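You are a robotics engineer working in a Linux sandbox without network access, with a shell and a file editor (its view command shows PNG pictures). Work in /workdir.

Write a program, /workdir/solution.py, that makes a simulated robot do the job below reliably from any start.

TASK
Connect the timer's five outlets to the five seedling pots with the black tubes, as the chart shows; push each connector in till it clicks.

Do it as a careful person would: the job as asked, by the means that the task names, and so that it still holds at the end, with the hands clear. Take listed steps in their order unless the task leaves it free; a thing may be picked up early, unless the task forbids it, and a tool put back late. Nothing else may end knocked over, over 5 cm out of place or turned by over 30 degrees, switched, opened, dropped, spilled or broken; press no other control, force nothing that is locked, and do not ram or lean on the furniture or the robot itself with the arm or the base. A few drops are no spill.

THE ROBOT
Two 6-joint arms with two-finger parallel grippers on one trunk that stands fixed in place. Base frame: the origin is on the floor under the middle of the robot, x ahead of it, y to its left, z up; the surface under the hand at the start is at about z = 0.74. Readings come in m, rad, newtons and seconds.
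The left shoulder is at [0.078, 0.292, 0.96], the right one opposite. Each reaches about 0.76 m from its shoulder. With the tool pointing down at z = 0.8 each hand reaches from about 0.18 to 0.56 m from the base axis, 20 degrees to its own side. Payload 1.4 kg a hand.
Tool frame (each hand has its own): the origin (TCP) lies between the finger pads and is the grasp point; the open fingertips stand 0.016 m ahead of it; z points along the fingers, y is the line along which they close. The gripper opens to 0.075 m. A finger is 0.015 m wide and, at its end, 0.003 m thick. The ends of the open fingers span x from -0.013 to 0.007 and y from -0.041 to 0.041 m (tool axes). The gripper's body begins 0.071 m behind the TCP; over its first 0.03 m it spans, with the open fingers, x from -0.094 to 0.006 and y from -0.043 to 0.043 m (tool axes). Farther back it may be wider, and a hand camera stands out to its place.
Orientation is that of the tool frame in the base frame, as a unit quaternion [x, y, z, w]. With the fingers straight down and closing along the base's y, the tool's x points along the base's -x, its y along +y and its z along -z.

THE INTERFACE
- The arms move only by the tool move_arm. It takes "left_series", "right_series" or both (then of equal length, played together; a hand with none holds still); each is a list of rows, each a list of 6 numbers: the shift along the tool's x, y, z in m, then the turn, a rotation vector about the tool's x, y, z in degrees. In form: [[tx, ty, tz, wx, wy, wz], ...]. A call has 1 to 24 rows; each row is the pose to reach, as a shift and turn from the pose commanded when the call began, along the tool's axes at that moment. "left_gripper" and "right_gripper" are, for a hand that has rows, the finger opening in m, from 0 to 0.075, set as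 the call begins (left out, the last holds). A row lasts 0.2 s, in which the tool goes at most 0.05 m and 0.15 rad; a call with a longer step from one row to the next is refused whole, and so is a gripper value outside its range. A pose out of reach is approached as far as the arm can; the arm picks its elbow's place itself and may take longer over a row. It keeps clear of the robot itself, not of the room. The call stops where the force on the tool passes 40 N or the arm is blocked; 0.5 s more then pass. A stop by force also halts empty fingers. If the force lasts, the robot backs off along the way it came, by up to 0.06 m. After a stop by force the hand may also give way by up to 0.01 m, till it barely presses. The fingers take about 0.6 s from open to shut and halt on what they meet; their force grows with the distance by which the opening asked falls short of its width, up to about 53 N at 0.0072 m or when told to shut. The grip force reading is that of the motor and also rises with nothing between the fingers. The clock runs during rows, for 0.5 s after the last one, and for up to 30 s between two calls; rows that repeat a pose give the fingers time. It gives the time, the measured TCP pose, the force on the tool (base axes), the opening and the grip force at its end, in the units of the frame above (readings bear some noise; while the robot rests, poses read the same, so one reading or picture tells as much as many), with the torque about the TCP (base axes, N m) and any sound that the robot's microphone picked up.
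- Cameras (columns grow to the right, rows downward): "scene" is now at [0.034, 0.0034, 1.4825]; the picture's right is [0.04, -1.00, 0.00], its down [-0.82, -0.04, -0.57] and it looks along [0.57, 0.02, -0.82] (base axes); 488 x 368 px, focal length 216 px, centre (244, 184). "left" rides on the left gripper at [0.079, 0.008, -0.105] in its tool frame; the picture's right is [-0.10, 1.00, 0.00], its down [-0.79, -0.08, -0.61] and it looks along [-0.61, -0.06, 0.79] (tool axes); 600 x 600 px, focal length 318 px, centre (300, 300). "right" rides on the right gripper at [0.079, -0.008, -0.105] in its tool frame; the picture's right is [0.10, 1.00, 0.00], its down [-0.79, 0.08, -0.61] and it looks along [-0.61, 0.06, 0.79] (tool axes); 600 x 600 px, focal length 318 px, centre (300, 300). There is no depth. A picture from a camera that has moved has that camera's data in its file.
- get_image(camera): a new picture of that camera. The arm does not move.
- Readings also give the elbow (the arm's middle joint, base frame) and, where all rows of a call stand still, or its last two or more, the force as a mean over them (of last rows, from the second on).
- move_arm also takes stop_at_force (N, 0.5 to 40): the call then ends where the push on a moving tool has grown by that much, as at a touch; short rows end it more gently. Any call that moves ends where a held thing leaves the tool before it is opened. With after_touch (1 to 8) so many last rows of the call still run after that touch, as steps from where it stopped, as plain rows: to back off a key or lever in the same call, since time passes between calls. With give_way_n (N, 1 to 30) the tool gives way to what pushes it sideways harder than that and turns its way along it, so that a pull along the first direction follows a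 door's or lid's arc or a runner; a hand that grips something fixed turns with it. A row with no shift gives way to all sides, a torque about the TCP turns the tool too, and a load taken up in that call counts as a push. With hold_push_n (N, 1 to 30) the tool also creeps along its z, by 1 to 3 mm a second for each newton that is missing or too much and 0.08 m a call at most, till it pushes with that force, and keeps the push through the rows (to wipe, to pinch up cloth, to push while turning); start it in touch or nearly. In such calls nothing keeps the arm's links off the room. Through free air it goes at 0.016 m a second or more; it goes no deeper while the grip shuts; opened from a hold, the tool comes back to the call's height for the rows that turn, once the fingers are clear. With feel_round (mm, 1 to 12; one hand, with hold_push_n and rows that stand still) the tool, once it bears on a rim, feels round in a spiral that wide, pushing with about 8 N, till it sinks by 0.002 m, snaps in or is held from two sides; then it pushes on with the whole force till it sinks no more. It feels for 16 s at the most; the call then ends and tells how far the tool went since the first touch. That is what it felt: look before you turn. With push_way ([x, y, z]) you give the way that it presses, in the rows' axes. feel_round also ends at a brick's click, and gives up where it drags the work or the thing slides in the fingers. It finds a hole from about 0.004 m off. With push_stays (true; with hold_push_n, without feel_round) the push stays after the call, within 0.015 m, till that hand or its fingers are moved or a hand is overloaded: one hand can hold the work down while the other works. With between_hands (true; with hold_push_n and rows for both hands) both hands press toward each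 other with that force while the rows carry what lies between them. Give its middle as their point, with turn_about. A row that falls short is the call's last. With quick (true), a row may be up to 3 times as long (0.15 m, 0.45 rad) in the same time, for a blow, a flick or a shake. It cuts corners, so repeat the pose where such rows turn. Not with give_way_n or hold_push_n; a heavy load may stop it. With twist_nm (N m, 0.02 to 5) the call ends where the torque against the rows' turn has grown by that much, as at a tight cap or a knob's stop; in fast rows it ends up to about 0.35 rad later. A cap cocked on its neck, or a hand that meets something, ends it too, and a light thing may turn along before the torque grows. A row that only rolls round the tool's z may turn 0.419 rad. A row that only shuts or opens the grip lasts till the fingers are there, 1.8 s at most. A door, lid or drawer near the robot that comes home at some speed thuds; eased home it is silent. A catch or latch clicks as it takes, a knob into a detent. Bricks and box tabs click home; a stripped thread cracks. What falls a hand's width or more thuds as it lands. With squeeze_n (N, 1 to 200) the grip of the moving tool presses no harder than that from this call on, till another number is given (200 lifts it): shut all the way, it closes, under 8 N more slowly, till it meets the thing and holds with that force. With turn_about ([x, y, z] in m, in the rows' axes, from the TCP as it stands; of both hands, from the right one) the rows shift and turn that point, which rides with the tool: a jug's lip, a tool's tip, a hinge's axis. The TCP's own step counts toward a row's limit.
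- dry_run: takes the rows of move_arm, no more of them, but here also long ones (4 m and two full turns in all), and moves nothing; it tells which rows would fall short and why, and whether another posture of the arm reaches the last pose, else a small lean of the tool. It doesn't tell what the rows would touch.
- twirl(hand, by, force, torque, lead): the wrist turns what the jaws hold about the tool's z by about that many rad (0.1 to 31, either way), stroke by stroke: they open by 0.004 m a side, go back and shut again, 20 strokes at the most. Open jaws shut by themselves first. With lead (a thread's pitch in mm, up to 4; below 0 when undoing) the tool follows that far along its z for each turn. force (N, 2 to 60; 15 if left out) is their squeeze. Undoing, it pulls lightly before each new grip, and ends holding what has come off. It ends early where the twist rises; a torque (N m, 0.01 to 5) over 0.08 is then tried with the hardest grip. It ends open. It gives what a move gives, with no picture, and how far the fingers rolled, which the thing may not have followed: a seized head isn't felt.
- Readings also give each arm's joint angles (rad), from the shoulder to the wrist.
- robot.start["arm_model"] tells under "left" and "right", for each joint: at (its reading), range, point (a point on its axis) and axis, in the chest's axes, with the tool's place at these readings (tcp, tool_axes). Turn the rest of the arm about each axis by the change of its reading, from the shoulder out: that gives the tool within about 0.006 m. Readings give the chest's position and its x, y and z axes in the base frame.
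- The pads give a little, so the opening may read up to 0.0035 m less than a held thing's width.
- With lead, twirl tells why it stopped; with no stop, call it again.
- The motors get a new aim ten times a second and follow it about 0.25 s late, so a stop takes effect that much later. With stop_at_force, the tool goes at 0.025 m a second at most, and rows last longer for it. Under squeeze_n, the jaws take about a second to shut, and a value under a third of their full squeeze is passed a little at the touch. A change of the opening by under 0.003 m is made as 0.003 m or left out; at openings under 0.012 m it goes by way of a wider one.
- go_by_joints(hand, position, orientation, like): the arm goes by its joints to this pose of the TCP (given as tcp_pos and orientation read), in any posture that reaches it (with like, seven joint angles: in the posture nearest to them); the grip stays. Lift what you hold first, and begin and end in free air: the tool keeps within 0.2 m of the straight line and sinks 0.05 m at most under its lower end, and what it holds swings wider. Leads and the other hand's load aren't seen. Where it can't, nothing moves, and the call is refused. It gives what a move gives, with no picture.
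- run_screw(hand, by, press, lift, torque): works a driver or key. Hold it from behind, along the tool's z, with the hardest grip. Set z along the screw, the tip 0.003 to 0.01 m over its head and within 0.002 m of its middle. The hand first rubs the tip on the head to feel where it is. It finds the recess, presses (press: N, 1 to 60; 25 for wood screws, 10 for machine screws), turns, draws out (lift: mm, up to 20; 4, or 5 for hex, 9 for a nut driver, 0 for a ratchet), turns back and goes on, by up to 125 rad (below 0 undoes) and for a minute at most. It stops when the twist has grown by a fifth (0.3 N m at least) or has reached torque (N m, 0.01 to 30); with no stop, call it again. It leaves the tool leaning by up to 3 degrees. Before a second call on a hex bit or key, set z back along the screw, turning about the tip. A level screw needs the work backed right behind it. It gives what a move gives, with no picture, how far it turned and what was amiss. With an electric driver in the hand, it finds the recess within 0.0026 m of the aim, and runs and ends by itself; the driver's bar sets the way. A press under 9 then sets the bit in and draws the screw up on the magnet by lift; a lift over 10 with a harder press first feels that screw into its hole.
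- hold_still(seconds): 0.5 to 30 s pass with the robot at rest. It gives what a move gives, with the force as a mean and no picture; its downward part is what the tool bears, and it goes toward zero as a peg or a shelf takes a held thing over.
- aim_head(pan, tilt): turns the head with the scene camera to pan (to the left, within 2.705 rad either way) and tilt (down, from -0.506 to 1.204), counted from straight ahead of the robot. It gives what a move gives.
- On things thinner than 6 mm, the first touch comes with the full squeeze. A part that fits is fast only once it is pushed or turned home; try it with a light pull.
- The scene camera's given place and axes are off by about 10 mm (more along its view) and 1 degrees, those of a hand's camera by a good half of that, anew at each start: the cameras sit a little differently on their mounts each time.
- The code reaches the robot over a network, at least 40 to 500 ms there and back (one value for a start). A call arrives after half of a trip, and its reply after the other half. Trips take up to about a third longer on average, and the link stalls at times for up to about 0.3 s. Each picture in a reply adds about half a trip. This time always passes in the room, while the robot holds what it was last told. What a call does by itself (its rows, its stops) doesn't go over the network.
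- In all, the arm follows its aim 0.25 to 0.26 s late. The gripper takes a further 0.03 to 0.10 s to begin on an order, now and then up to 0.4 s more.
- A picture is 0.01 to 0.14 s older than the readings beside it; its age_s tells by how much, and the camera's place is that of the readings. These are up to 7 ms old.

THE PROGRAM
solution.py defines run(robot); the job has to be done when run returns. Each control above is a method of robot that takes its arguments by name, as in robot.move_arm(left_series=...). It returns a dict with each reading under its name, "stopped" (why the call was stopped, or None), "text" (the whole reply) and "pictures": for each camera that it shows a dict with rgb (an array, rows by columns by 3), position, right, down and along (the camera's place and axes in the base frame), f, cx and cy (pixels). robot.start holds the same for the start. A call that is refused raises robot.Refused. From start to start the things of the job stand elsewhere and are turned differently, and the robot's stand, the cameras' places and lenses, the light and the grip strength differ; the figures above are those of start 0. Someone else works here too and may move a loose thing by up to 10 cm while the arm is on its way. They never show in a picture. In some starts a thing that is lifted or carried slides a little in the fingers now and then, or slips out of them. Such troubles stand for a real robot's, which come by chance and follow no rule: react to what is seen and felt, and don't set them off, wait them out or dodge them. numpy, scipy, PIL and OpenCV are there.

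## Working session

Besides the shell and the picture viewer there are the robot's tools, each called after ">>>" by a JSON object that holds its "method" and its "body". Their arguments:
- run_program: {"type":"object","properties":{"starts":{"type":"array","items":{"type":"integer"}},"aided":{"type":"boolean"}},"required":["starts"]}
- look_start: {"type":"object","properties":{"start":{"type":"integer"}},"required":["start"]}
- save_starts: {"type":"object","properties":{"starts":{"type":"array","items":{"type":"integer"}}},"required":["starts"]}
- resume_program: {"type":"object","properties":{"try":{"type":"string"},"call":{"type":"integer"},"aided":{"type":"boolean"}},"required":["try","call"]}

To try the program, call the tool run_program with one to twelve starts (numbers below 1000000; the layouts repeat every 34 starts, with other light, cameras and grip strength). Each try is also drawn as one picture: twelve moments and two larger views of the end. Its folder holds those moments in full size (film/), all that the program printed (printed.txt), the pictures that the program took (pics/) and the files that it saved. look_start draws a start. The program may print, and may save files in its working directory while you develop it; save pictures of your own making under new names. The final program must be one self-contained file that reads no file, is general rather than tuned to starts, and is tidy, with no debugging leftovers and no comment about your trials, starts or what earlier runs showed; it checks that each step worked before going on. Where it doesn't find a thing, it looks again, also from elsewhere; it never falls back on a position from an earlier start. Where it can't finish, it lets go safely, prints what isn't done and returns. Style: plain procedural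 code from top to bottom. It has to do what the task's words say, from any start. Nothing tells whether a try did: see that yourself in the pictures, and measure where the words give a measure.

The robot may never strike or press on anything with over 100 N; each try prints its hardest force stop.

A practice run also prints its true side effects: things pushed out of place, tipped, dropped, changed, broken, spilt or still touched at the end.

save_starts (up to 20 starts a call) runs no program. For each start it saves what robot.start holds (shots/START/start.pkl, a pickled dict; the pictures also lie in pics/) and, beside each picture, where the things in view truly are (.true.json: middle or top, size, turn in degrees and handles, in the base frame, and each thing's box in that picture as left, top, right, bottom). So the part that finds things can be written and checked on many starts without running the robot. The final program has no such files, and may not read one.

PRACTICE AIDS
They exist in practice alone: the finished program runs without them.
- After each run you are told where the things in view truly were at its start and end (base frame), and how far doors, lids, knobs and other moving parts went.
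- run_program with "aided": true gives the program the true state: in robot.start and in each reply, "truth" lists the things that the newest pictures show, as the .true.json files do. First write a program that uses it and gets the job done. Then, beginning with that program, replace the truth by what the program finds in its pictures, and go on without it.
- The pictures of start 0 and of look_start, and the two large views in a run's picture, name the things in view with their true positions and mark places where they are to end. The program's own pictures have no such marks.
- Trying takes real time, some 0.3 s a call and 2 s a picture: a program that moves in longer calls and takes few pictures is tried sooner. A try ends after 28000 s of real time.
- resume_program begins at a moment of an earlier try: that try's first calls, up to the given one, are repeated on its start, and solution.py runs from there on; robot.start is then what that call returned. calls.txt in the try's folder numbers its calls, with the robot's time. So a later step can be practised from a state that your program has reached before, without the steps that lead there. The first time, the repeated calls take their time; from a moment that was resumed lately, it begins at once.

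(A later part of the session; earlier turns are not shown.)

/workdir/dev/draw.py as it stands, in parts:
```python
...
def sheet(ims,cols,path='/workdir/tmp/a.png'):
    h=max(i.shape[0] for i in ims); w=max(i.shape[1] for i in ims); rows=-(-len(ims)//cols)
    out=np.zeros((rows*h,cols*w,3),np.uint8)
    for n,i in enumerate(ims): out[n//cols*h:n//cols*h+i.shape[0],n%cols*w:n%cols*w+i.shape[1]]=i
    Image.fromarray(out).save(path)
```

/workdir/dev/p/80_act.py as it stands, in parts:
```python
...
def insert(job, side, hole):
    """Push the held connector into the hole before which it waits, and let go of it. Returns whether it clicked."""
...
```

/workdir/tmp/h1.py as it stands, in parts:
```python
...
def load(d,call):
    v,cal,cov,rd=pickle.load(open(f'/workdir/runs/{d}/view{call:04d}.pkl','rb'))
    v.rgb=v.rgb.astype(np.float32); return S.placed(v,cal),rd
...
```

```bash
cd /workdir; cat dev/p/70_plan.py dev/p/90_main.py
```

```text
# ---------------------------------------------------------------- choosing what to do

def collides(job, position, axes, opening, margin=0.004):
    """Whether the gripper at this pose would touch the table, the board, a plugged connector or the robot's stand."""
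    fingers = [[x, side * (opening / 2 + thickness), z] for z, front, thickness in FINGER for x in (0.006, front) for side in (-1, 1)]
    points = position + np.vstack([fingers, HAND]) @ axes.T
    x, y, z = from_board(job, points).T
    top = np.where((np.abs(y + 0.045) < 0.355) & (x > -margin), np.where(x > 0.015, 0.105, 0.046), -1.0)
    for hole in HOLES[list(job.plugged)]:
        top = np.where((x > -0.05) & (np.abs(y - hole[1]) < 0.012), np.maximum(top, hole[2] + 0.01), top)
    return np.any(z < top) or np.any(z[len(fingers):] < 0.012 - OUTLET_HEIGHT) or np.any(np.all(np.abs(points) < STAND + margin, axis=1))


def reaches(job, side, position, axes):
    return solve(job, side, position, axes)[1] < 0.002


def grasp_pose(connector, grasp):
    """The fingertips stand on the table beside the connector, a little behind its middle."""
    yaw = connector.yaw + grasp.twist
    axes = tool_axes(yaw, grasp.tilt, grasp.lean)
    drop = 0.0062 - 0.006 * abs(np.sin(np.radians(grasp.lean)))
    return connector.centre - 0.006 * heading(connector.yaw) - drop * UP - axes @ FINGERTIP, axes


def hanging_pose(job, side, place, lift=0.0):
    """The hand's pose from which the tube hangs over a place, with its lower end this far above the table."""
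    x, y, _ = place - job.arms[side].chest - job.arms[side].points[1]
    yaw = np.degrees(np.arctan2(y, x))
    return np.r_[place[:2], TABLE_Z + HANGING + lift] + 0.03 * heading(yaw), tool_axes(yaw, 105)


def attempts(job, place, radius):
    """The grasps that have been tried near a place."""
    return [grasp for where, grasp in job.tried if np.linalg.norm(where - place) < radius]


def find_grasp(job, connector, sides, styles):
    """The best of these ways of taking hold that one of the hands can make, and that has not often failed here."""
    options = []
    for side in sides:
        awkward = np.clip(-OUTWARD[side] * (connector.centre[1] / 0.3 + 0.5 * heading(connector.yaw)[1]), -0.3, 2)
        earlier = [grasp.style for grasp in attempts(job, connector.centre, 0.015) if grasp.side == side]
        for style in styles if sum(style in styles for style in earlier) < 3 or styles is ANY_GRASPS else ():
            cost, twist, tilt, lean = style
            options.append(SimpleNamespace(
                side=side, style=style, twist=twist, tilt=tilt, lean=lean, firm=style in FIRM_GRASPS,
                opening=0.026 + 0.0002 * abs(wrap(2 * twist) / 2) - 0.0001 * abs(lean),
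                cost=cost + awkward + len(earlier) + 1.5 * earlier.count(style)))
    for grasp in sorted(options, key=lambda option: option.cost):
        position, axes = grasp_pose(connector, grasp)
        if not collides(job, position, axes, grasp.opening) and reaches(job, grasp.side, position, axes):
            return grasp
    return None


def hand_for(job, hole, toward):
    """The hand that plugs a hole: the one on this side (1 for left, -1 for right) if it reaches that far."""
    side = 'left' if toward > 0 else 'right'
    position, axes = on_board(job, HOLES[hole] + [-0.02, 0, 0.005]), tool_axes(np.degrees(job.cal[3]), TILT)
    return side if reaches(job, side, position, axes) else OTHER[side]


def plan_lines(job, sockets):
    """The lines in their order: inner sockets before outer ones, and first those whose outlet needs the far hand."""
    lines = []
    for outlet, socket in enumerate(sockets):
        way = int(np.sign(HOLES[socket, 1]))
        lines.append(SimpleNamespace(outlet=outlet, socket=socket, way=way, side=hand_for(job, outlet, way), expected=None))
    return sorted(lines, key=lambda line: (OUTWARD[line.side] == line.way, -line.way, abs(HOLES[line.socket, 1])))


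def nearer_hand(connector):
    """The hand on the side to which a connector points."""
    return 'left' if heading(connector.yaw)[1] > 0 else 'right'


def choose_end(job, lines):
    """The connector with which to start one of these lines, and the grasp for it.

    Those come first that would be hard to get at later: near the board, near the table's edge, or in front of the socket.
    """
    options = [(np.inf, None, None)]
    for connector in job.free:
        side = nearer_hand(connector)
        grasp = (find_grasp(job, connector, [side], FIRM_GRASPS) or find_grasp(job, connector, [side], ANY_GRASPS)
                 or find_grasp(job, connector, [OTHER[side]], ANY_GRASPS))
        if grasp:
            x, y, _ = from_board(job, connector.centre)
            delay = 0 if lines[0].side == side else 2.5 if any(line.side == side for line in lines) else 5
            cost = (delay - 8 * abs(x + 0.14) + 3 * OUTWARD[side] * y + 2.5 * connector.clutter + 0.4 * grasp.cost
                    + 0.5 * (not grasp.firm) + 1.5 * (grasp.side != side) + 0.8 * len(attempts(job, connector.centre, 0.03)))
            options.append((cost, connector, grasp))
    return min(options, key=lambda option: option[0])[1:]


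def new_spot(job, centre, yaw):
    """A place for a connector on the table, at a cost for what lay there at the last survey."""
    spot = SimpleNamespace(centre=np.r_[centre[:2], LYING_Z], yaw=yaw, axes=connector_axes(yaw))
    view = job.above['left' if from_board(job, centre)[1] > 0 else 'right']
    spot.cost = 10 - 10 * sample(view, view.bare, spot, np.linspace(-0.025, 0.025, 9), np.linspace(-0.022, 0.022, 9))
    spot.cost += 20 * max(STAND[0] + 0.09 - centre[0], 0) + 0.5 * len(attempts(job, spot.centre, 0.02))
    return spot


def choose_landing(job, side, outlet, way):
    """Where the lower end of the hanging tube is to lie when the upper one is in an outlet."""
    spots = []
    for x, distance in itertools.product(np.arange(-0.17, -0.075, 0.015), np.arange(0.26, 0.37, 0.025)):
        spot = new_spot(job, on_board(job, HOLES[outlet] + [x, way * distance, 0]), 75 * way)
        spot.foot = spot.centre + 0.06 * way * LEFT
        spot.cost += 8 * abs(x + 0.12) - 12 * distance + 40 * solve(job, side, *hanging_pose(job, side, spot.foot, 0.03))[1]
        spots.append(spot)
    return min(spots, key=lambda spot: spot.cost)


def choose_spot(job, side, taker, pivot, length, longest):
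    """A clear place for the held connector, with its tube drawn out from a pivot, where the taker's hand can get it.

    Returns the spot and the hand's pose for laying it there.
    """
    (tcp, tool), lying, spots = job.holds[side].pose, job.holds[side].lying, []
    bearing = np.degrees(np.arctan2(*(hand_pose(job, side)[0] - pivot)[1::-1]))
    for reach, yaw in itertools.product(np.arange(length - 0.2, longest, 0.02), range(-180, 180, 2)):
        centre = pivot + reach * heading(yaw)
        x, y, _ = from_board(job, centre)
        if -0.22 < x < -0.05 and -0.54 < y < 0.48:
            spots.append(new_spot(job, centre, yaw))
            spots[-1].cost += max(10 * (length - reach), 3 * (reach - length)) + 0.02 * abs(wrap(yaw - bearing)) + 3 * abs(x + 0.12)
    fallback = None
    for spot in sorted(spots, key=lambda spot: spot.cost)[:250]:
        swing = turn(UP * np.radians(spot.yaw - lying.yaw))
        position, axes = spot.centre + swing @ (tcp - lying.centre), swing @ tool
        if not collides(job, position, axes, 0.03) and reaches(job, side, position, axes):
            fallback = fallback or (spot, position, axes)
            if find_grasp(job, spot, [taker], FIRM_GRASPS[:9]):
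                return spot, position, axes
    return fallback or (lying, tcp, tool)


def likeliest_mate(job, line, anchor):
    """The free connector that is nearest to where a line's loose end is expected, and was not there before."""
    def cost(connector):
        novelty = min([0.03] + [difference(connector, old) for old in line.strangers])
        return difference(connector, line.expected) - 3 * novelty + 0.02 * len(attempts(job, connector.centre, 0.01))

    candidates = [c for c in job.free if np.linalg.norm(c.centre - on_board(job, HOLES[anchor])) < TAUT + 0.04]
    note('   mate', describe(job, line.expected), sorted((round(float(cost(c)), 3), describe(job, c)) for c in candidates)[:3])  #D
    return min(candidates, key=cost, default=None)


# ---------------------------------------------------------------- the job

def start_line(job, lines):
    """Draw a tube out, lay it afresh on top of the others, and plug its held end into the outlet of one of these lines."""
    connector, grasp = choose_end(job, lines)
    if connector is None or not take(job, connector, grasp):
        return
    side = grasp.side
    if job.holds[side].tip is None or side != nearer_hand(job.holds[side].lying):
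        return lay_aside(job, side)
    line = next((line for line in lines if line.side == side), None)
    outlet, way = (line.outlet, line.way) if line else (2, OUTWARD[side])
    spot = choose_landing(job, side, outlet, way)
    note('LAND', side, outlet, describe(job, spot), round(spot.cost, 2), bool(line))  #D
    if draw_out(job, side) and pay_out(job, side, spot.foot, outlet) and line and insert(job, side, outlet):
        line.expected, line.strangers = spot, [c for c in job.free if c is not connector]
    elif holding(job, side):
        lay_down(job, side, 'right' if way > 0 else 'left', spot.centre, 0.49, 0.53)


def finish_line(job, line):
    """Plug in the loose end of a tube whose other end is in one of the line's holes."""
    anchor, hole = (line.outlet, line.socket) if line.outlet in job.plugged else (line.socket, line.outlet)
    way = np.sign(HOLES[hole, 1] - HOLES[anchor, 1])
    mate, taker = likeliest_mate(job, line, anchor), hand_for(job, hole, way)
    grasp = mate and (find_grasp(job, mate, [taker], FIRM_GRASPS) or find_grasp(job, mate, SIDES, ANY_GRASPS))
    if not grasp or not take(job, mate, grasp):
        return
    side = grasp.side
    if side == taker and job.holds[side].tip is not None:
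        if tethered(job, side, anchor, way):
            line.strangers = [c for c in job.free if c is not mate]
            if carry(job, side, hole) and insert(job, side, hole):
                return
        elif holding(job, side):
            lay_aside(job, side)
            line.strangers = line.strangers + [job.loose]
            return
    if holding(job, side):
        lay_down(job, side, taker, on_board(job, HOLES[anchor] - 0.13 * FORWARD), 0.38, 0.41)
    line.expected = job.loose


def connect_all(job):
    for _ in range(50):
        survey(job)
        counts = [len(job.plugged & {line.outlet, line.socket}) for line in job.lines]
        if min(counts) == 2:
            return
        if len(job.plugged) >= 2 * MAXLINES: raise GiveUp('enough')  #D
        if 1 in counts:
            finish_line(job, job.lines[counts.index(1)])
        else:
            start_line(job, [line for line, count in zip(job.lines, counts) if count == 0])
    raise GiveUp('too many attempts have failed')


def run(robot):
    job = new_job(robot)
    try:
        move(job, {side: parking(job, side) for side in SIDES}, WIDE)
        job.cal[:4] = find_board(job)
        views = []
        for side in SIDES:
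            views += calibrate_hand(job, side)
            move(job, {side: parking(job, side)})
        job.lines = plan_lines(job, [7, 5, 8, 6, 9])
        note('LINES', [(l.outlet, l.socket, l.side) for l in job.lines], job.cal[:4])  #D
        connect_all(job)
        print('All five lines are connected.')
    except GiveUp as reason:
        print('Not done:', reason)
    except Exception:  #D
        note(traceback.format_exc()); print(traceback.format_exc()[-600:])  #D
    print('plugged', len(job.plugged), 'time', job.reading['time_s'])  #D
    move(job, {side: parking(job, side) for side in SIDES}, WIDE)
MAXLINES = 5; MAXTIME = 1100  #D
```

```bash
cd /workdir; cat dev/p/80_act.py
```

```text
# ---------------------------------------------------------------- taking hold

def holding(job, side):
    """Whether a hand still has the connector that it took."""
    if side in job.holds and job.reading[side + '_opening'] < 0.009:
        job.loose = SimpleNamespace(centre=hand_pose(job, side)[0], yaw=job.holds.pop(side).lying.yaw)
        note('   LOST', side)  #D
    return side in job.holds


def make_room(job, side, place):
    """Move the other hand outward if it is over the place where this hand is to work."""
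    other = OTHER[side]
    position, axes = hand_pose(job, other)
    short = 0.24 - (position[1] - place[1]) * OUTWARD[other]
    if short > 0.02:
        move(job, {other: [(position + short * OUTWARD[other] * LEFT, axes)]})


def survey(job):
    """Look down on the table with both hands: which connectors are still plugged in, and which lie free."""
    move(job, {side: overhead(job, side) for side in SIDES}, WIDE, rest=1)
    job.above = {side: register(job, take_picture(job, side)) for side in SIDES}
    for side, view in job.above.items():
        corner = on_board(job, [-0.02, 0.15 + 0.24 * OUTWARD[side], LYING_Z - job.cal[2]])
        table = rectify(view, view.rgb, corner, -0.004 * FORWARD, -0.004 * LEFT, (60, 75))
        if table.any(2).mean() > 0.3:
            view.arm.gray = np.median(table[table.any(2)], axis=0)
        classify(view)
    note('   seated', {hole: [round(seated(job, view, hole), 2) for view in job.above.values()] for hole in job.plugged})  #D
    for line in job.lines:
        for hole in job.plugged & {line.outlet, line.socket}:
            if max(seated(job, view, hole) for view in job.above.values()) < 0.3:
                job.plugged.remove(hole)
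                line.expected, line.strangers = SimpleNamespace(centre=on_board(job, HOLES[hole] - 0.05 * FORWARD), yaw=0.0), job.free
    job.free = merge([c for view in job.above.values() for c in find_connectors(job, view)])
    note('SURVEY', len(job.free), 't', job.reading['time_s'], 'plugged', job.plugged, [describe(job, c) for c in job.free])  #D


def pick(job, connector, grasp):
    """Close in on a connector with the hand's camera and shut the fingers on it. Returns it as last seen, or None."""
    side, target = grasp.side, connector
    note('PICK', describe(job, connector), side, grasp.twist, grasp.tilt, grasp.lean, 'call', job.calls)  #D
    make_room(job, side, connector.centre)
    for _ in range(3):
        position, axes = grasp_pose(connector, grasp)
        if collides(job, position, axes, grasp.opening, 0.001):
            return None
        move(job, {side: transit(job, side, position + 0.075 * UP, axes)}, grasp.opening, rest=1)
        sightings = find_connectors(job, register(job, take_picture(job, side)), connector)
        sightings = [c for c in sightings if min(job.free, key=lambda old: difference(old, c)) is target]
        seen = min(sightings, key=lambda c: difference(c, connector), default=None)
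        note('   hover', seen and (describe(job, seen), mm(seen.centre - connector.centre), round(seen.score, 2)), 'call', job.calls)  #D
        if seen is None or difference(seen, connector) > 0.045:
            return None
        settled, connector = difference(seen, connector) < 0.015, seen
        if settled:
            break
    position, axes = grasp_pose(connector, grasp)
    if np.linalg.norm(hand_pose(job, side)[0] - position - 0.075 * UP) > 0.03:
        return None
    if not move(job, {side: [(position + 0.025 * UP, axes)]}, speed=0.02, free=False):
        return None
    for height in (0.016, 0.009, 0.003, -0.002):
        if hand_pose(job, side)[0][2] > position[2] + height + 0.022 or not steer(job, side, position + height * UP, axes):
            return None
    opening = set_grip(job, side, 0.0)
    note('   grip', opening, 'at', mm((hand_pose(job, side)[0] - position) @ connector_axes(connector.yaw)))  #D
    return connector if opening > 0.009 else None


def inspect(hold, view):
    """Find the held nipple's tip in the tool frame; it is None if the connector does not sit well enough for pushing.

    A tail that stands high was lifted by its tube while the nose lay on the table.
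    """
    position, axes = grasp_pose(SimpleNamespace(centre=np.zeros(3), yaw=0.0), SimpleNamespace(twist=0, tilt=TILT, lean=0))
    centre = hold.ahead * FORWARD - position
    (aside, above), score = find_root(view, view.tcp + view.tool @ (centre @ axes), view.tool @ axes.T)
    note('   held ahead', mm(hold.ahead), 'aside', mm(aside), 'above', mm(above), 'score', round(score, 2), 'call', view.call)  #D
    rise = min(above, 0.0015 - above)
    sound = score > 0.45 and abs(aside) < 0.0019 and -0.0041 < above < 0.0045 and abs(hold.ahead) < 0.006
    hold.tip, hold.droop = (centre + [NOSE, 0, rise]) @ axes if sound else None, np.degrees((above - rise) / (2 * NOSE))


def let_go(job, side, opening=0.03):
    job.holds.pop(side, None)
    set_grip(job, side, opening)
    position, axes = hand_pose(job, side)
    away = -0.025 if from_board(job, position)[0] > -0.05 else 0.0
    move(job, {side: [(position + [away, 0, 0.035], axes), (position + [away, 0, 0.07], axes)]}, speed=0.025, free=False)


def take(job, connector, grasp):
    """Pick a connector up. Its hold has a tip only if it is fit for pushing home. Returns whether it is held."""
    side, lying = grasp.side, pick(job, connector, grasp)
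    job.tried.append((connector.centre, grasp))
    if lying is None:
        let_go(job, side)
        return False
    tcp, tool = pose = hand_pose(job, side)
    ahead = (grasp_pose(lying, grasp)[0] - tcp) @ heading(lying.yaw)
    hold = job.holds[side] = SimpleNamespace(lying=lying, pose=pose, ahead=ahead, tip=None)
    move(job, {side: [(tcp + 0.025 * UP, tool)]}, speed=0.02, free=False, rest=1)
    if holding(job, side) and grasp.firm and job.reading[side + '_opening'] < 0.0138:
        inspect(hold, placed(take_picture(job, side), job.cal))
    return holding(job, side)


def lay_down(job, side, taker, pivot, length, longest):
    """Lay the held connector where the taker's hand can get it well, with its tube drawn out from a pivot."""
    here, here_axes = hand_pose(job, side)
    spot, position, axes = choose_spot(job, side, taker, pivot, length, longest)
    note('   lay down at', describe(job, spot))  #D
    make_room(job, side, position)
    height = max(here[2], 0.83 if np.linalg.norm(position - here) > 0.08 else 0.78)
    clear = min(here[0], job.cal[0] - 0.06)
    move(job, {side: [(np.r_[here[:2], max(here[2], 0.78)], here_axes), (np.r_[clear, here[1], height], here_axes),
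                      (np.r_[position[:2], height], axes), (position + 0.001 * UP, axes)]}, speed=0.025, free=False)
    if holding(job, side):
        job.loose = spot
    let_go(job, side)


def lay_aside(job, side):
    """Pull the held end of a loose tube some way on, into the open, and lay it down."""
    taker = nearer_hand(job.holds[side].lying)
    lay_down(job, side, taker, hand_pose(job, side)[0] - 0.5 * OUTWARD[taker] * LEFT, 0.53, 0.75)


def draw_out(job, side):
    """Draw the held tube lengthwise from among the others, and lift it till it hangs. Returns whether it is still held."""
    (here, axes), out = hand_pose(job, side), OUTWARD[side]
    x, y = np.clip(here[0], 0.25, job.cal[0] - 0.07), out * max(0.55 + out * job.cal[1], out * here[1] + 0.05)
    route = [(np.r_[x, here[1] + 0.05 * out, 0.8], axes), (np.r_[x, y, 0.81], tool_axes(90 * out, TILT)),
             hanging_pose(job, side, np.array([x, y + 0.03 * out, 0]))]
    return move(job, {side: route}, speed=0.03, free=False) and holding(job, side)


def pay_out(job, side, foot, hole):
    """Set the lower end of the hanging tube down, and bring the held end in an arc about it in front of a hole."""
    (top, top_axes), (goal, goal_axes) = hanging_pose(job, side, foot), waiting_pose(job, side, hole)
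    make_room(job, side, min(foot, goal, key=lambda place: OUTWARD[side] * place[1]))
    here, here_axes = hand_pose(job, side)
    route = [(here + 0.08 * UP, here_axes), hanging_pose(job, side, foot, 0.08)] if np.linalg.norm(top - here) > 0.35 else []
    for k in np.linspace(0, 1, 7):
        chord = top + k * (goal - top) - foot
        length = (1 - k) * np.linalg.norm(top - foot) + k * np.linalg.norm(goal - foot) - 0.05 * np.sin(np.pi * k)
        route.append((foot + chord * length / np.linalg.norm(chord), turn(k * turn_vector(goal_axes @ top_axes.T)) @ top_axes))
    return move(job, {side: route}, speed=0.03, free=False) and holding(job, side)


def tethered(job, side, anchor, way):
    """Draw the held connector lightly away from a plugged one: if both belong to one tube, that holds the hand back."""
    hold, tail, yaw = job.holds[side], on_board(job, HOLES[anchor] - 0.03 * FORWARD), 98 * way
    direction = 0.995 * heading(yaw) + 0.1 * UP
    axes = turn(UP * np.radians(yaw - hold.lying.yaw)) @ hold.pose[1]
    route = [(np.r_[hold.pose[0][:2], 0.82], hold.pose[1])] + [(tail + (TAUT + extra) * direction, axes) for extra in (-0.04, 0.04)]
    move(job, {side: route}, speed=0.02, free=False, rest=1)
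    reached = np.linalg.norm(hand_pose(job, side)[0] - tail)
    note('   TETHER', mm(reached), job.reading[side + '_wrist_force'], job.reading[side + '_opening'])  #D
    move(job, {side: [(tail + (TAUT - 0.07) * direction, axes)]}, speed=0.03, free=False)
    return holding(job, side) and abs(reached - TAUT) < 0.023


# ---------------------------------------------------------------- plugging in

def nose_place(job, side, hole):
    """Where the held nipple's tip is, measured from a hole."""
    tcp, tool = hand_pose(job, side)
    return from_board(job, tcp + tool @ job.holds[side].tip) - HOLES[hole]


def nose_pose(job, side, hole, *place):
    """The hand's pose that puts the held nipple's tip at this place, square to the board."""
    axes = tool_axes(np.degrees(job.cal[3]), TILT + job.holds[side].droop)
    return on_board(job, HOLES[hole] + place) - axes @ job.holds[side].tip, axes


def nose_jacobian(job, side):
    jacobian = kinematics(job.arms[side], joints(job, side))[2]
    jacobian[:3] += np.cross(jacobian[3:].T, hand_pose(job, side)[1] @ job.holds[side].tip).T
    return jacobian


def relax(job, side):
    play(job, {side: [joints(job, side) - job.arms[side].lag.mean(0)]})


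def slide(job, side, hole, places, push):
    """Lead the nipple's tip through places while it bears on the board with a push (N)."""
    arm, q, path = job.arms[side], joints(job, side), []
    load = push @ nose_jacobian(job, side)[:3] / STIFFNESS
    for place in places:
        last, q = q, solve(job, side, *nose_pose(job, side, hole, *place), q)[0]
        path.append(q + load - arm.lag.mean(0) + np.tanh((q - last) / 0.002) * (arm.lag[0] - arm.lag[1]) / 2)
    return play(job, {side: path}, speed=0.025)


def seek(job, side, hole, lift):
    """Stroke up and down over the hole with a light push, a little more to the side each time, till the nipple is caught."""
    if not move(job, {side: [nose_pose(job, side, hole, x, 0, lift - SIGHT * x) for x in (-0.022, -0.012)]}, speed=0.02, free=False):
        return False
    if not move(job, {side: [nose_pose(job, side, hole, 0.001, 0, lift)]}, speed=0.005, free=False):
        return False
    play(job, {side: [job.arms[side].command + LIGHT_PUSH * nose_jacobian(job, side)[0] / STIFFNESS] * 2}, speed=0.015)
    places, drag, sideways = [nose_place(job, side, hole)], 0.75, 0.0
    level = lift - SIGHT * places[0][0]
    way = 1 if places[0][2] < level else -1
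    note('   touch', mm(places[0]), 'level', mm(level))  #D
    for aside in SEARCH * OUTWARD[side]:
        if places[-1][0] > min(0.004 + places[0][0], 0.01) + 0.002 or abs(places[-1][2] - level) > 0.009:
            return False
        goal = np.array([places[-1][0], aside, level + 0.0033 * way])
        path = np.linspace(places[-1], goal, 10)
        path[1:-1] += 0.0025 * np.array([[0, np.cos(k * np.pi / 2), np.sin(k * np.pi / 2)] for k in range(8)])
        if not slide(job, side, hole, path, np.array([LIGHT_PUSH, sideways, drag * way])):
            return False
        places.append(nose_place(job, side, hole))
        note('   stroke', mm(goal[1:]), 'drag', round(drag, 1), 'side', round(sideways, 1), '->', mm(places[-1]))  #D
        if len(places) > 2 and drag > 2.2 and abs(places[-1][2] - places[-2][2]) < 0.003:
            return np.abs(places[-1][1:] - [0, level]).max() < 0.0055
        drag = np.clip(drag + 280 * way * (goal[2] - places[-1][2]), 0, 2.6)
        sideways, way = np.clip(sideways + 120 * (aside - places[-1][1]), -1.2, 1.2), -way
    return False


def push_home(job, side, hole):
    """Push firmly, rocking the connector about its tip, and harder as long as it is on its way in. Returns whether it clicked."""
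    start, jacobian = nose_place(job, side, hole), nose_jacobian(job, side)
    rest = solve(job, side, *nose_pose(job, side, hole, *start), joints(job, side))[0] - job.arms[side].lag.mean(0)
    newton = np.linalg.solve(jacobian, np.r_[0.0006 * FORWARD, 0, 0, 0]) + jacobian[0] / STIFFNESS
    rocking = [np.linalg.solve(jacobian, 0.05 * np.array([0, 0, 0, 0, np.cos(a), np.sin(a)])) for a in np.arange(6) * np.pi / 3]
    job.heard = ''
    for force in (16, 19, 24):
        path = [rest + force * newton + rock for rock in rocking] + [rest + force * newton, rest + 4 * newton]
        done, shift = play(job, {side: path}, speed=0.03), nose_place(job, side, hole) - start
        note('   push', force, mm(shift), job.heard, job.reading[side + '_opening'], done)  #D
        if 'snap' in job.heard or not done or np.linalg.norm(shift[1:]) > 0.005 or not 0.0017 < shift[0] < 0.012:
            break
    return 'snap' in job.heard


def waiting_pose(job, side, hole):
    return nose_pose(job, side, hole, -0.04, -0.032 * OUTWARD[side], 0.85 - job.cal[2] - HOLES[hole, 2])


def carry(job, side, hole):
    """Bring the held connector in front of a hole. The hand goes near the board before it turns, so that the tube's bow sweeps less."""
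    (here, here_axes), (place, axes) = hand_pose(job, side), waiting_pose(job, side, hole)
    make_room(job, side, place)
    route = [(np.r_[min(here[0], place[0]), here[1], max(here[2], 0.85)], here_axes),
             (np.r_[place[0] - 0.01, 0.75 * here[1] + 0.25 * place[1], place[2]], here_axes), (place, axes)]
    return move(job, {side: route}, speed=0.03) and holding(job, side)


def insert(job, side, hole):
    """Push the held connector into the hole before which it waits, and let go of it. Returns whether it clicked."""
    note('INSERT', side, hole, 't', job.reading['time_s'], 'call', job.calls)  #D
    hold = job.holds[side]
    for beside, lift in ((0.021, 0.0), (0.025, -0.0025), (0.019, 0.0025), (0.023, 0.0)):
        route = [nose_pose(job, side, hole, -0.025, -(beside + extra) * OUTWARD[side], 0.013) for extra in (0.009, 0)]
        if not move(job, {side: route}, speed=0.03, rest=1) or not holding(job, side):
            return False
        view = register(job, take_picture(job, side))
        inspect(hold, view)
        if hold.tip is None:
            return False
        if hole in view.holes:
            clicked = seek(job, side, hole, lift) and push_home(job, side, hole)
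            relax(job, side)
            if clicked:
                job.plugged.add(hole)
                let_go(job, side, 0.025)
                return True
            if not holding(job, side):
                return False
            move(job, {side: [nose_pose(job, side, hole, -0.022, *nose_place(job, side, hole)[1:])]}, speed=0.01, free=False)
    return False
```

```bash
cd /workdir; cat dev/p/40_see.py
```

```text
# ---------------------------------------------------------------- seeing connectors

def classify(view):
    """Adds for each pixel how orange it is, how lit for its surround, and its weight: a dark one may be a tube in front."""
    red, green, blue = np.moveaxis(view.rgb / view.arm.gray, 2, 0).astype(np.float32)
    orange = np.minimum((red - blue) / 1.24, (red - green) / 0.75)
    total = blue + 0.64 * orange
    surround = cv2.medianBlur(np.clip(100 * total, 50, 130).astype(np.uint8), 101) / np.float32(100)
    view.orange = np.clip((orange / np.maximum(total, 0.55) - 0.2) / 0.4, 0, 1)
    view.lit = np.clip((total / surround - 0.38) / 0.3, 0, 1)
    view.weight, view.bare = np.maximum(np.maximum(view.lit, view.orange), 0.4), view.lit * (1 - view.orange)
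    return view


def connector_axes(yaw):
    return turn(UP * np.radians(yaw))


def silhouette(view, centre, axes, pixels):
    """Signed distance of pixels from a connector's outline."""
    angles = np.radians(np.arange(0, 360, 60))
    distance = np.inf
    for rings in (BODY, NIPPLE):
        points = np.array([[station, radius * np.cos(a), radius * np.sin(a)] for station, radius in rings for a in angles])
        corners = project(view, centre + points @ axes.T)
        corners = corners[cv2.convexHull(corners.astype(np.float32), returnPoints=False)[:, 0]]
        normals = (np.roll(corners, -1, 0) - corners)[:, ::-1] * [1, -1]
        normals /= np.linalg.norm(normals, axis=1)[:, None] + 1e-9
        distance = np.minimum(distance, (pixels @ normals.T - np.sum(normals * corners, axis=1)).max(1))
    return distance


def fit_connector(view, centre, yaw):
    """Fit the outline of a connector that lies on the table to the picture, from a first guess."""
    middle = project(view, centre)
    scale = view.f / max(np.linalg.norm(centre - view.position), 0.08)
    low, high = np.clip([middle - 0.05 * scale, middle + 0.05 * scale], 0, 599).astype(int)
    pixels = np.mgrid[low[0]:high[0] + 1, low[1]:high[1] + 1].reshape(2, -1).T
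    pixels = pixels[silhouette(view, centre, connector_axes(yaw), pixels) < 0.007 * scale + 2]
    orange, weight = view.orange[pixels[:, 1], pixels[:, 0]], view.weight[pixels[:, 1], pixels[:, 0]]

    def pose(p):
        return centre + [0.01 * p[0], 0.01 * p[1], 0], connector_axes(yaw + 23 * p[2])

    def misfit(p):
        covered = 0.5 - 0.5 * np.tanh(silhouette(view, *pose(p), pixels) / 1.1)
        return np.r_[(covered - orange) * weight * (1 - 0.3 * orange), p]

    best = least_squares(misfit, np.full(3, 1e-3), method='lm', xtol=1e-3, ftol=1e-3, max_nfev=80).x
    centre, axes = pose(best)
    distance = silhouette(view, centre, axes, pixels)
    inside, border = distance < 0, (distance > 0.7) & (distance < 0.7 + 0.003 * scale)
    return SimpleNamespace(
        centre=centre, axes=axes, yaw=wrap(yaw + 23 * best[2]), pixels=pixels[distance < 1.5], distance=view.f / scale, side=view.arm.side,
        score=np.sum(weight * (2 * orange - 1) * inside) / max(inside.sum(), 150e-6 * scale ** 2),
        spill=np.sum((weight * orange)[border]) / max(border.sum(), 1))


def find_root(view, centre, axes):
    """Where the black tube leaves a held connector's tail, as (y, z) from where it is expected, and how clearly."""
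    step, corner = 0.0002, np.array([-0.023, 0.008, 0.013])
    tint = view.rgb @ ([1, 0, -1] / view.arm.gray).astype(np.float32)
    tail = rectify(view, tint, centre + axes @ corner, -step * axes[:, 2], -step * axes[:, 1], (131, 81))
    i, j = np.indices((61, 61)) - 30
    radius = step * np.hypot(i, j)
    arch, core = (i < 0.3 * np.abs(j)) & (np.abs(radius - 0.004) < 0.0008), radius < 0.0026
    outer, inner = (cv2.filter2D(tail, -1, mask / mask.sum())[15:-15, 20:-20] for mask in (arch, core))
    score = (outer - inner) / (np.abs(outer) + np.abs(inner) + 0.1)
    row, column = np.unravel_index(score.argmax(), score.shape)
    return corner[1:] - step * np.array([column + 20, row + 15]), score.max()


def sample(view, image, connector, stations, offsets):
    """The mean of a picture over a grid of places along and beside a connector."""
    points = np.array([[s, o, -0.002] for s in stations for o in offsets])
    pixels = np.clip(project(view, connector.centre + points @ connector.axes.T).round(), 0, 599).astype(int)
    return image[pixels[:, 1], pixels[:, 0]].mean()


def seated(job, view, hole):
    """The share of orange where a connector in this hole would be seen."""
    spot = SimpleNamespace(centre=on_board(job, HOLES[hole] + [-0.013, 0, 0.002]), axes=turn(UP * job.cal[3]))
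    return max(sample(view, view.orange, spot, np.linspace(-0.008, 0.008, 5) + along, np.linspace(-0.003, 0.003, 3) + aside)
               for along in (-0.005, 0, 0.005) for aside in (-0.005, 0, 0.005))


def orange_bars(view, origin, shape, least, step=0.0015):
    """Places and directions of connector-sized orange bars on the table, the clearest first."""
    top = rectify(view, view.weight * (2 * view.orange - 1), origin, -FORWARD * step, -LEFT * step, shape)
    grid = -step * (np.moveaxis(np.indices((31, 31)), 0, 2) - 15)
    scores = []
    for yaw in range(0, 180, 15):
        along, across = np.abs(grid @ heading(yaw)[:2]), np.abs(grid @ heading(yaw + 90)[:2])
        body, flanks = (along < 0.014) & (across < 0.0055), (along < 0.014) & (np.abs(across - 0.0115) < 0.0025)
        scores.append(cv2.filter2D(top, -1, body / body.sum() - 0.3 * flanks / flanks.sum()))
    best = np.max(scores, axis=0)
    peaks = sorted(np.argwhere((best > least) & (best == cv2.dilate(best, np.ones((9, 9))))), key=lambda peak: -best[tuple(peak)])
    return [(origin - step * np.array([i, j, 0]), 15 * np.argmax([s[i, j] for s in scores])) for i, j in peaks]


def find_connectors(job, view, near=None):
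    """The connectors that lie free in front of the board, or only those near an earlier sighting."""
    classify(view)
    origin, shape, least = (job.cal[:2] + [0.15, 0.62], (340, 860), 0.35) if near is None else (near.centre[:2] + 0.075, (100, 100), 0.2)
    for h in job.plugged:
        ends = project(view, on_board(job, HOLES[h] + [[0.004, 0, 0], [-0.03, 0, 0]])).round().astype(int)
        width = 0.02 * view.f / np.linalg.norm(on_board(job, HOLES[h]) - view.position)
        cv2.line(view.weight, tuple(map(int, ends[0])), tuple(map(int, ends[1])), 0, int(width) + 2)
    found = []
    for _ in range(2):
        for centre, yaw in orange_bars(view, np.r_[origin, LYING_Z], shape, least):
            x, y, _ = from_board(job, centre + np.outer([0, 0.06], (view.position - centre) / (view.position - centre)[2])).T
            column, row = np.clip(project(view, centre).round(), 0, 599).astype(int)
            if np.any((x > -0.002) & (np.abs(y + 0.045) < 0.355)) or view.weight[row, column] == 0:
                continue
            fits = [fit_connector(view, centre + shift * heading(way), way) for way in (yaw, yaw + 180) for shift in (-0.002, 0.008)]
            fit = max(fits, key=lambda f: f.score - f.spill - 0.2 * sample(view, view.lit, f, [-0.022, -0.025, -0.028], [0])
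                      - (0.0008 * abs(wrap(f.yaw - near.yaw)) if near else 0))
            if fit.score > least and fit.spill < 0.5:
                beside = [sample(view, view.lit, fit, np.linspace(-0.014, 0.004, 7), [offset]) for offset in (-0.016, -0.012, 0, 0.012, 0.016)]
                fit.clutter = 2 * fit.spill + 1 - (min(beside) + np.mean(beside)) / 2
                view.weight[fit.pixels[:, 1], fit.pixels[:, 0]] = 0
                found.append(fit)
    return found


def merge(sightings):
    """One entry for each connector, from the nearer and clearer view."""
    merged = []
    for new in sorted(sightings, key=lambda c: c.distance / c.score):
        if all(old.side == new.side or np.linalg.norm((old.centre - new.centre)[:2]) > 0.025 for old in merged):
            merged.append(new)
    return merged
```

```bash
cd /workdir; cat dev/ed.py dev/build.py dev/sm.py dev/vw.py; cat tmp/reach.py | head -60; ls runs | tail -20; ls runs/023_start0 | head -20
```

```text
import re
def sub(path, old, new, count=1):
    path='/workdir/dev/p/'+path; s=open(path).read(); assert old in s, (path, old[:60]); open(path,'w').write(s.replace(old,new,count))
def cut(path, name, new):
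    path='/workdir/dev/p/'+path; s=open(path).read(); m=re.search(r'^def %s\(.*?(?=^\S)'%name, s+'#', re.S|re.M); assert m,name
    open(path,'w').write(s[:m.start()]+(new.strip('\n')+'\n\n\n' if new else '')+s[m.end():])
import sys,glob,re
def source(final=False,extra=None):
    parts=sorted(glob.glob('/workdir/dev/p/[0-9]*.py'))
    s=''.join(open(p).read() for p in parts)
    if final: s=''.join(l for l in s.splitlines(True) if not l.rstrip().endswith('#D'))
    if extra: s+='\n\n'+open(extra).read()
    return s
def load():
    import types
    m=types.ModuleType('sol'); exec(compile(source(),'sol','exec'),m.__dict__); return m
if __name__=='__main__':
    a=sys.argv[1:]
    s=source('final' in a,next((x for x in a if x.endswith('.py')),None)); compile(s,'solution.py','exec')
    open('/workdir/solution.py','w').write(s); print(len(s.splitlines()),'lines')
import sys,re,glob
def summary(d,full=False):
    out=[];line=''
    for l in open(d+'/log.txt'):
        l=re.sub(r'np\.float\d+|array|namespace','',l.rstrip()); s=re.sub(r'\s+',' ',l.strip())
        if l.startswith('LINES'): out.append(s)
        elif l.startswith('SURVEY'):
            if line: out.append(line)
            m=re.match(r'SURVEY (\d+) t ([\d.]+) plugged (set\(\)|\{.*?\}) (.*)',s)
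            n=len(re.findall(r'\d+',m[3])); line='t%d f%s p%d%s'%(float(m[2]),m[1],n,'!' if int(m[1])+n!=10 else '')
            if full: out.append('      '+m[4].replace("'",'').replace(' 0 y',' y').replace(' -0 y',' y'))
        elif l.startswith('PICK'):
            m=re.match(r'PICK (\(.*?\)) (\w+) (\S+) (\S+) (\S+) call (\d+)',s)
            line+=' #%s %s%s'%(m[6],m[2][0].upper(),re.sub(r' -?0 y',' y',m[1]))+('' if (m[3],m[4],m[5])==('0','36.0','0') else '[%s %d %s]'%(m[3],float(m[4]),m[5]))
        elif s.startswith('hover'): line+=' h' if 'None' not in s else ' NOHOVER'
        elif s.startswith('grip'): line+=' g%.1f'%(1000*float(s.split()[1]))
        elif s.startswith('held'):
            w=s.split(); a,y,z,sc=float(w[2]),float(w[4]),float(w[6]),float(w[8]); ok=sc>0.45 and abs(y)<1.9 and -4.1<z<4.5 and abs(a)<6
            line+='' if ok else ' UNFIT(%s %s %s %s)'%(a,y,z,sc)
        elif l.startswith('LAND'): line+=' land'+re.sub(r' -?0 y.*?\)',')',s.split(None,2)[2]).replace(' True','')
        elif l.startswith('INSERT'): line+=' IN%s'%s.split()[2]
        elif s.startswith('touch'): line+=' s'
        elif s.startswith('stroke'): line+='.'
        elif s.startswith('push'): line+='P'+('!' if 'snap' in s else '')
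        elif s.startswith('TETHER'): line+=' T%d'%float(s.split()[1])
        elif s.startswith('lay down'): line+=' lay'+re.sub(r' -?0 y',' y',s[12:]).replace(' c0.00','')
        elif s.startswith('LOST'): line+=' LOST'
        elif s.startswith('ASTRAY'): line+=' ASTRAY'
        elif s.startswith('mate') and full: line+=' '+s.replace("'",'').replace(' 0 y',' y').replace(' -0 y',' y')
        elif s.startswith('call'):
            t=s.split('[',1)[1]
            if 'snap' in t and t.count("', '")==0: continue
            k=[w for w in ('pop','thud','body','out of reach','force','left the tool','blocked','slid') if w in t]
            line+=' <%s:%s>'%(s.split()[1],','.join(k) or t[:60])
        elif not l.startswith('   ') and not l.startswith('board'): line+=' | '+s[:150]
        elif re.match(r'[A-Z]{4}',s): line+=' '+s[:100]
    return out+[line]
if __name__=='__main__':
    full='-f' in sys.argv
    for a in sys.argv[1:]:
        for d in sorted(glob.glob('/workdir/runs/%s'%(a if '_' in a else a+'_*'))):
            print('==',d.split('/')[-1]); print('\n'.join(summary(d,full)))
import sys; sys.path.insert(0,'/workdir/dev')
from draw import *
import glob
def top(run,calls,scale=0.0012):
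    """Mosaic of both overhead views rectified on the table."""
    out=None
    for c in calls:
        v,cal,cov,rd=pickle.load(open('/workdir/runs/%s/view%04d.pkl'%(run,c),'rb')); v.rgb=v.rgb.astype(np.float32); v=S.placed(v,cal)
        n=(int(0.42/scale),int(1.2/scale))
        im=S.rectify(v,v.rgb,np.r_[cal[0]+0.08,cal[1]+0.56,0.75],-S.FORWARD*scale,-S.LEFT*scale,n)
        if out is None: out=im
        else: out[:,int(0.6/scale):]=im[:,int(0.6/scale):]
    out=np.clip(out*1.2,0,255).astype(np.uint8); cv2.putText(out,'%s %d'%(run,calls[0]),(5,15),0,0.5,(255,255,0)); return out
if __name__=='__main__':
    run=sys.argv[1]; have=sorted(int(f[-8:-4]) for f in glob.glob('/workdir/runs/%s/view*.pkl'%run)); ims=[]
    for a in sys.argv[2:]:
        if a[0]=='s':   # survey just before this call
            c=max(c for c in have if c<=int(a[1:]) and c-1 in have); ims.append(top(run,[c-1,c],0.0016))
        else:
            c=max(c for c in have if c<=int(a)); v=pickle.load(open('/workdir/runs/%s/view%04d.pkl'%(run,c),'rb'))[0]
            im=np.ascontiguousarray(v.rgb[::-1,::-1][150:]); cv2.putText(im,str(c),(5,15),0,0.5,(255,255,0)); ims.append(im)
    sheet(ims,2)
import sys; sys.path.insert(0,'/workdir/dev'); sys.path.insert(0,'/workdir/tmp')
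from draw import *
from lay import layout
S.note=lambda *a:None
class R:
    def __init__(s,st): s.start=st
    def aim_head(s,**k): return s.start
    def get_image(s,camera): return s.start
def mkjob(n):
    st=pickle.load(open('/workdir/shots/%d/start.pkl'%n,'rb'))
    job=S.new_job(R(st)); job.cal[:4]=S.find_board(job); return job
def raised(job, side, place,h=0.515,tilt=105):
    arm = job.arms[side]
    way = (place - arm.chest - arm.points[1])[:2]
    yaw = np.degrees(np.arctan2(way[1], way[0]))
    return np.r_[place[:2], S.TABLE_Z + h] + 0.03 * S.heading(yaw), S.tool_axes(yaw, tilt)
if __name__=='__main__':
  B={}
  for n in range(34):
    try: job=mkjob(n)
    except S.GiveUp: print(n,'no'); continue
    B[n]=job.cal[:4].copy()
    hands=[''.join(s[0] for s in S.hands_for(job,h)) for h in range(10)]
    out=[]
    for o,s in [(0,7),(1,5),(2,8),(3,6),(4,9)]:
        w=np.sign(S.HOLES[s,1]); own='left' if w>0 else 'right'
        if own[0] in hands[o] and own[0] in hands[s]: continue
        side=S.OTHER[own]
        e=[round(1000*S.solve(job,side,*raised(job,side,S.on_board(job,S.HOLES[o]+[-0.12,w*d,0]),0.55))[1]) for d in (0.30,0.35,0.40)]
        out.append((o,s,e))
    print(n,job.cal[:2].round(3),hands,out)
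  pickle.dump(B,open('/workdir/tmp/boards.pkl','wb'))
019_start0
019_start1
019_start16
019_start2
020_start0
020_start1
020_start16
020_start2
020_start3
020_start5
021_start0
021_start2
021_start5
022_start2
023_start0
023_start12
023_start2
023_start23
023_start31
023_start5
calls.txt
film
film.png
log.txt
pics
printed.txt
solution.py
view0005.pkl
view0007.pkl
view0009.pkl
view0011.pkl
view0013.pkl
view0016.pkl
view0018.pkl
view0020.pkl
view0022.pkl
view0024.pkl
view0027.pkl
view0028.pkl
view0030.pkl
```

```bash
cd /workdir; python3 dev/sm.py 023_start0; python3 dev/sm.py 023_start12 | head -40
```

```text
== 023_start0
LINES [(0, 7, 'left'), (3, 6, 'left'), (1, 5, 'left'), (2, 8, 'right'), (4, 9, 'right')] [0.4978 0.0951 0.7752 0.0106]
t44 f10 p0 #28 L(-59 245 y95 c0.06) h g12.6 land0 (-125 -288) -4.12 IN0 s..P!
t110 f9 p1 #58 R(-111 -350 y-73 c0.04) h g12.6 T498 IN7 s..P!
t158 f8 p2 #85 L(-210 172 y91 c0.06)[-15 36 0] h g12.6 land3 (-155 324) -4.04 IN3 s.....P!
t225 f7 p3 #117 L(-88 345 -1 y74 c0.10) h g12.6 T498 IN6 s....P!
t279 f6 p4 #146 L(-149 222 -1 y100 c0.05)[-15 36 0] h g0.0
t301 f6 p4 #159 L(-120 322 -1 y88 c0.09) h g12.6 land1 (-125 396 -1 y75 c0.00) -4.28 IN1 s....P!
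t361 f5 p5 #189 L(-130 423 -1 y69 c0.05) h g12.6 T495 IN5 s...P!
t411 f4 p6 #217 R(-96 -275 y-83 c0.06)[15 36 0] h g12.6 land2 (-140 -360) -4.16 IN2 s....P!
t475 f3 p7 #250 R(-128 -381 -1 y-79 c0.04) h g12.6 T499 IN8 s...P!
t525 f2 p8 #278 R(-173 -291 -1 y-84 c0.07)[15 36 0] h g12.6 land4 (-95 -382 -1 y-75 c0.00) -3.52 IN4 s......P!
t591 f1 p9 #312 R(-114 -448 -1 y-65 c0.86) h g12.6 T494 IN9 s.....P!
t647 f0 p10
== 023_start12
LINES [(0, 7, 'left'), (3, 6, 'left'), (1, 5, 'left'), (2, 8, 'right'), (4, 9, 'right')] [ 0.4935 0.1367 0.7755 -0.005 ]
t38 f10 p0 #28 L(-198 153 -1 y88 c0.03) h g12.5 land0 (-155 -288 -1 y-75 c0.00) -4.04 IN0 s....P!
t102 f9 p1 #60 R(-129 -294 -1 y-54 c0.18) h g12.5 T499 IN7 s..........P!
t166 f8 p2 #95 L(-43 304 -1 y89 c0.09)[-15 36 0] h g12.5 land3 (-80 324 -1 y75 c0.00) -3.56 IN3 s....P!
t222 f7 p3 #126 L(-28 341 -1 y49 c0.08) h g12.5 T496 IN6 s....P!
t270 f6 p4 #155 L(-171 316 -1 y103 c0.09) h g12.5 land1 (-125 396 -1 y75 c0.00) -4.28 IN1 s.....P!
t326 f5 p5 #186 L(-166 419 -1 y76 c0.05) h g12.5 T494 IN5 s......P!
t379 f4 p6 #217 R(-57 -206 -1 y-84 c0.09)[160 36 0] h g12.5 lay(-79 -257 -1 y-92)
t400 f4 p6 #232 R(-113 -335 -1 y-92 c0.11)[15 36 0] h g12.5 land2 (-140 -360 -1 y-75 c0.00) -4.16 IN2 s... UNFIT(-1.0 3.8 -2.2 0.71) lay(-112 87 -1 y86)
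t462 f4 p6 #270 R(-84 -358 -1 y-87 c0.12)[15 36 0] h g12.5 land2 (-125 -335 -1 y-75 c0.00) -3.48 IN2 s. ASTRAY ASTRAY lay(-158 114 -1 y94) ASTRAY
t521 f4 p6 #308 R(-100 -392 -1 y-63 c0.08) ASTRAY h g12.5 land2 (-80 -335 -1 y-75 c0.00) -3.7 IN2 ASTRAY s. lay(-82 14 -1 y90) ASTRAY
t577 f4 p6 #345 R(-129 -395 -1 y-66 c0.07) h g12.5 land2 (-110 -360 -1 y-75 c0.00) -3.99 IN2 ASTRAY UNFIT(-0.3 -1.8 -9.6 0.73) lay(-80 89 -1 y86) ASTRAY
t619 f4 p6 #370 R(-113 -393 -1 y-54 c0.04)[-15 36 0] h g12.5 land2 (-80 -335 -1 y-75 c0.00) -3.7 IN2 ASTRAY ASTRAY UNFIT(0.8 4.0 -2.2 0.65) lay(-113 114 -1 y94) ASTRAY
t666 f4 p6 #400 R(-138 -440 -1 y-64 c1.01) h g12.5 land2 (-80 -335 -1 y-75 c0.00) -3.7 IN2 ASTRAY UNFIT(-0.6 -3.0 -6.2 0.62) lay(-144 110 -1 y98)
t708 f4 p6 #424 R(-127 -392 -1 y-77 c0.11)[15 36 0] h g12.5 land2 (-170 -360 -1 y-75 c0.00) -3.92 IN2 lay(-64 15 -1 y74)
t752 f3 p6! #452 R(-156 -342 -1 y-66 c0.08) h g12.5 UNFIT(0.8 -0.2 -4.2 0.66) lay(-55 -349 -1 y-80)
t774 f3 p6! #468 R(-47 -336 -1 y-86 c0.12)[15 36 0] ASTRAY h g12.5 land2 (-140 -360 -1 y-75 c0.00) -4.16 IN2 ASTRAY UNFIT(-0.1 1.8 7.0 0.6) lay(-158 110 -1 y92) ASTRAY
t822 f4 p6 #497 R(-158 -436 -1 y-1 c0.64)[-30 36 0] h g0.0
t843 f4 p6 #510 R(-158 -436 -1 y-1 c0.63) h
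t854 f4 p6 #517 L(-49 18 -1 y75 c0.33) h g11.5 UNFIT(-0.1 4.0 5.0 0.52) lay(-111 184 -1 y94) <528:thud>
t878 f3 p6! #533 R(-139 -342 -1 y-85 c0.09)[15 36 0] h g12.5 land2 (-170 -360 -1 y-75 c0.00) -3.92 IN2 ASTRAY ASTRAY s.. UNFIT(0.5 1.0 -10.0 0.73) lay(-93 83 -1 y80) <566:force> <568:out of reach>
t936 f3 p6! #571 L(-123 72 -1 y49 c0.45) h g12.5 land2 (-125 360 -1 y75 c0.00) -4.28 False <583:pop> ASTRAY lay(-91 -129 -1 y-86)
t982 f3 p5! #595 L(-55 305 -1 y18 c0.03) h g12.5 T522 lay(-106 469 -1 y92)
t1010 f3 p5! #613 L(-92 440 -1 y55 c0.04) h g12.5 T519 lay(-129 468 -1 y94) <628:thud>
t1036 f1 p5! #631 L(-128 455 -1 y28 c0.05) h g12.5 T521 lay(-73 470 -1 y88) <646:thud> <647:thud>
t1063 f0 p5!
t1065 f0 p5!
t1068 f0 p5!
t1070 f0 p5!
t1072 f0 p5!
t1074 f0 p5! ASTRAY
t1078 f0 p5!
t1080 f0 p5!
t1082 f0 p5!
t1084 f0 p5!
t1086 f0 p5!
t1088 f0 p5!
t1090 f0 p5!
t1092 f0 p5!
```

```bash
cd /workdir; cat dev/draw.py; python3 - <<'E'
import sys; sys.path.insert(0,'dev')
from draw import *
ims=[]
for r,c in (('023_start0',13),('023_start0',24),('023_start31',13),('023_start23',24)):
    v=pickle.load(open('/workdir/runs/%s/view%04d.pkl'%(r,c),'rb'))[0]
    ims.append(np.ascontiguousarray(v.rgb[::-1,::-1]))
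sheet(ims,2)
E
```

```text
import sys,pickle,numpy as np,cv2
sys.path.insert(0,'/workdir/dev'); import build; S=build.load()
from types import SimpleNamespace as NS
from PIL import Image
def outline(v,fits,box=None,k=4,roll=0,label=True):
    x0,y0,x1,y1=box or (0,0,600,600)
    im=cv2.resize(np.clip(v.rgb,0,255).astype(np.uint8)[y0:y1,x0:x1],None,fx=k,fy=k,interpolation=cv2.INTER_CUBIC)
    a=np.radians(roll+np.arange(0,360,60))
    for f in fits:
        for rings in (S.BODY,S.NIPPLE):
            p=np.array([[s,r*np.cos(t),r*np.sin(t)] for s,r in rings for t in a])
            c=(S.project(v,f.centre+p@f.axes.T)-[x0,y0]+0.5)*k-0.5
            cv2.polylines(im,[(cv2.convexHull(c.astype(np.float32))*16).astype(np.int32)],True,(0,255,255),1,cv2.LINE_AA,4)
    return np.ascontiguousarray(im[::-1,::-1])
def around(v,p,r):
    c=np.clip(S.project(v,p).round().astype(int),r,600-r); return (c[0]-r,c[1]-r,c[0]+r,c[1]+r)
def sheet(ims,cols,path='/workdir/tmp/a.png'):
    h=max(i.shape[0] for i in ims); w=max(i.shape[1] for i in ims); rows=-(-len(ims)//cols)
    out=np.zeros((rows*h,cols*w,3),np.uint8)
    for n,i in enumerate(ims): out[n//cols*h:n//cols*h+i.shape[0],n%cols*w:n%cols*w+i.shape[1]]=i
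    Image.fromarray(out).save(path)
```

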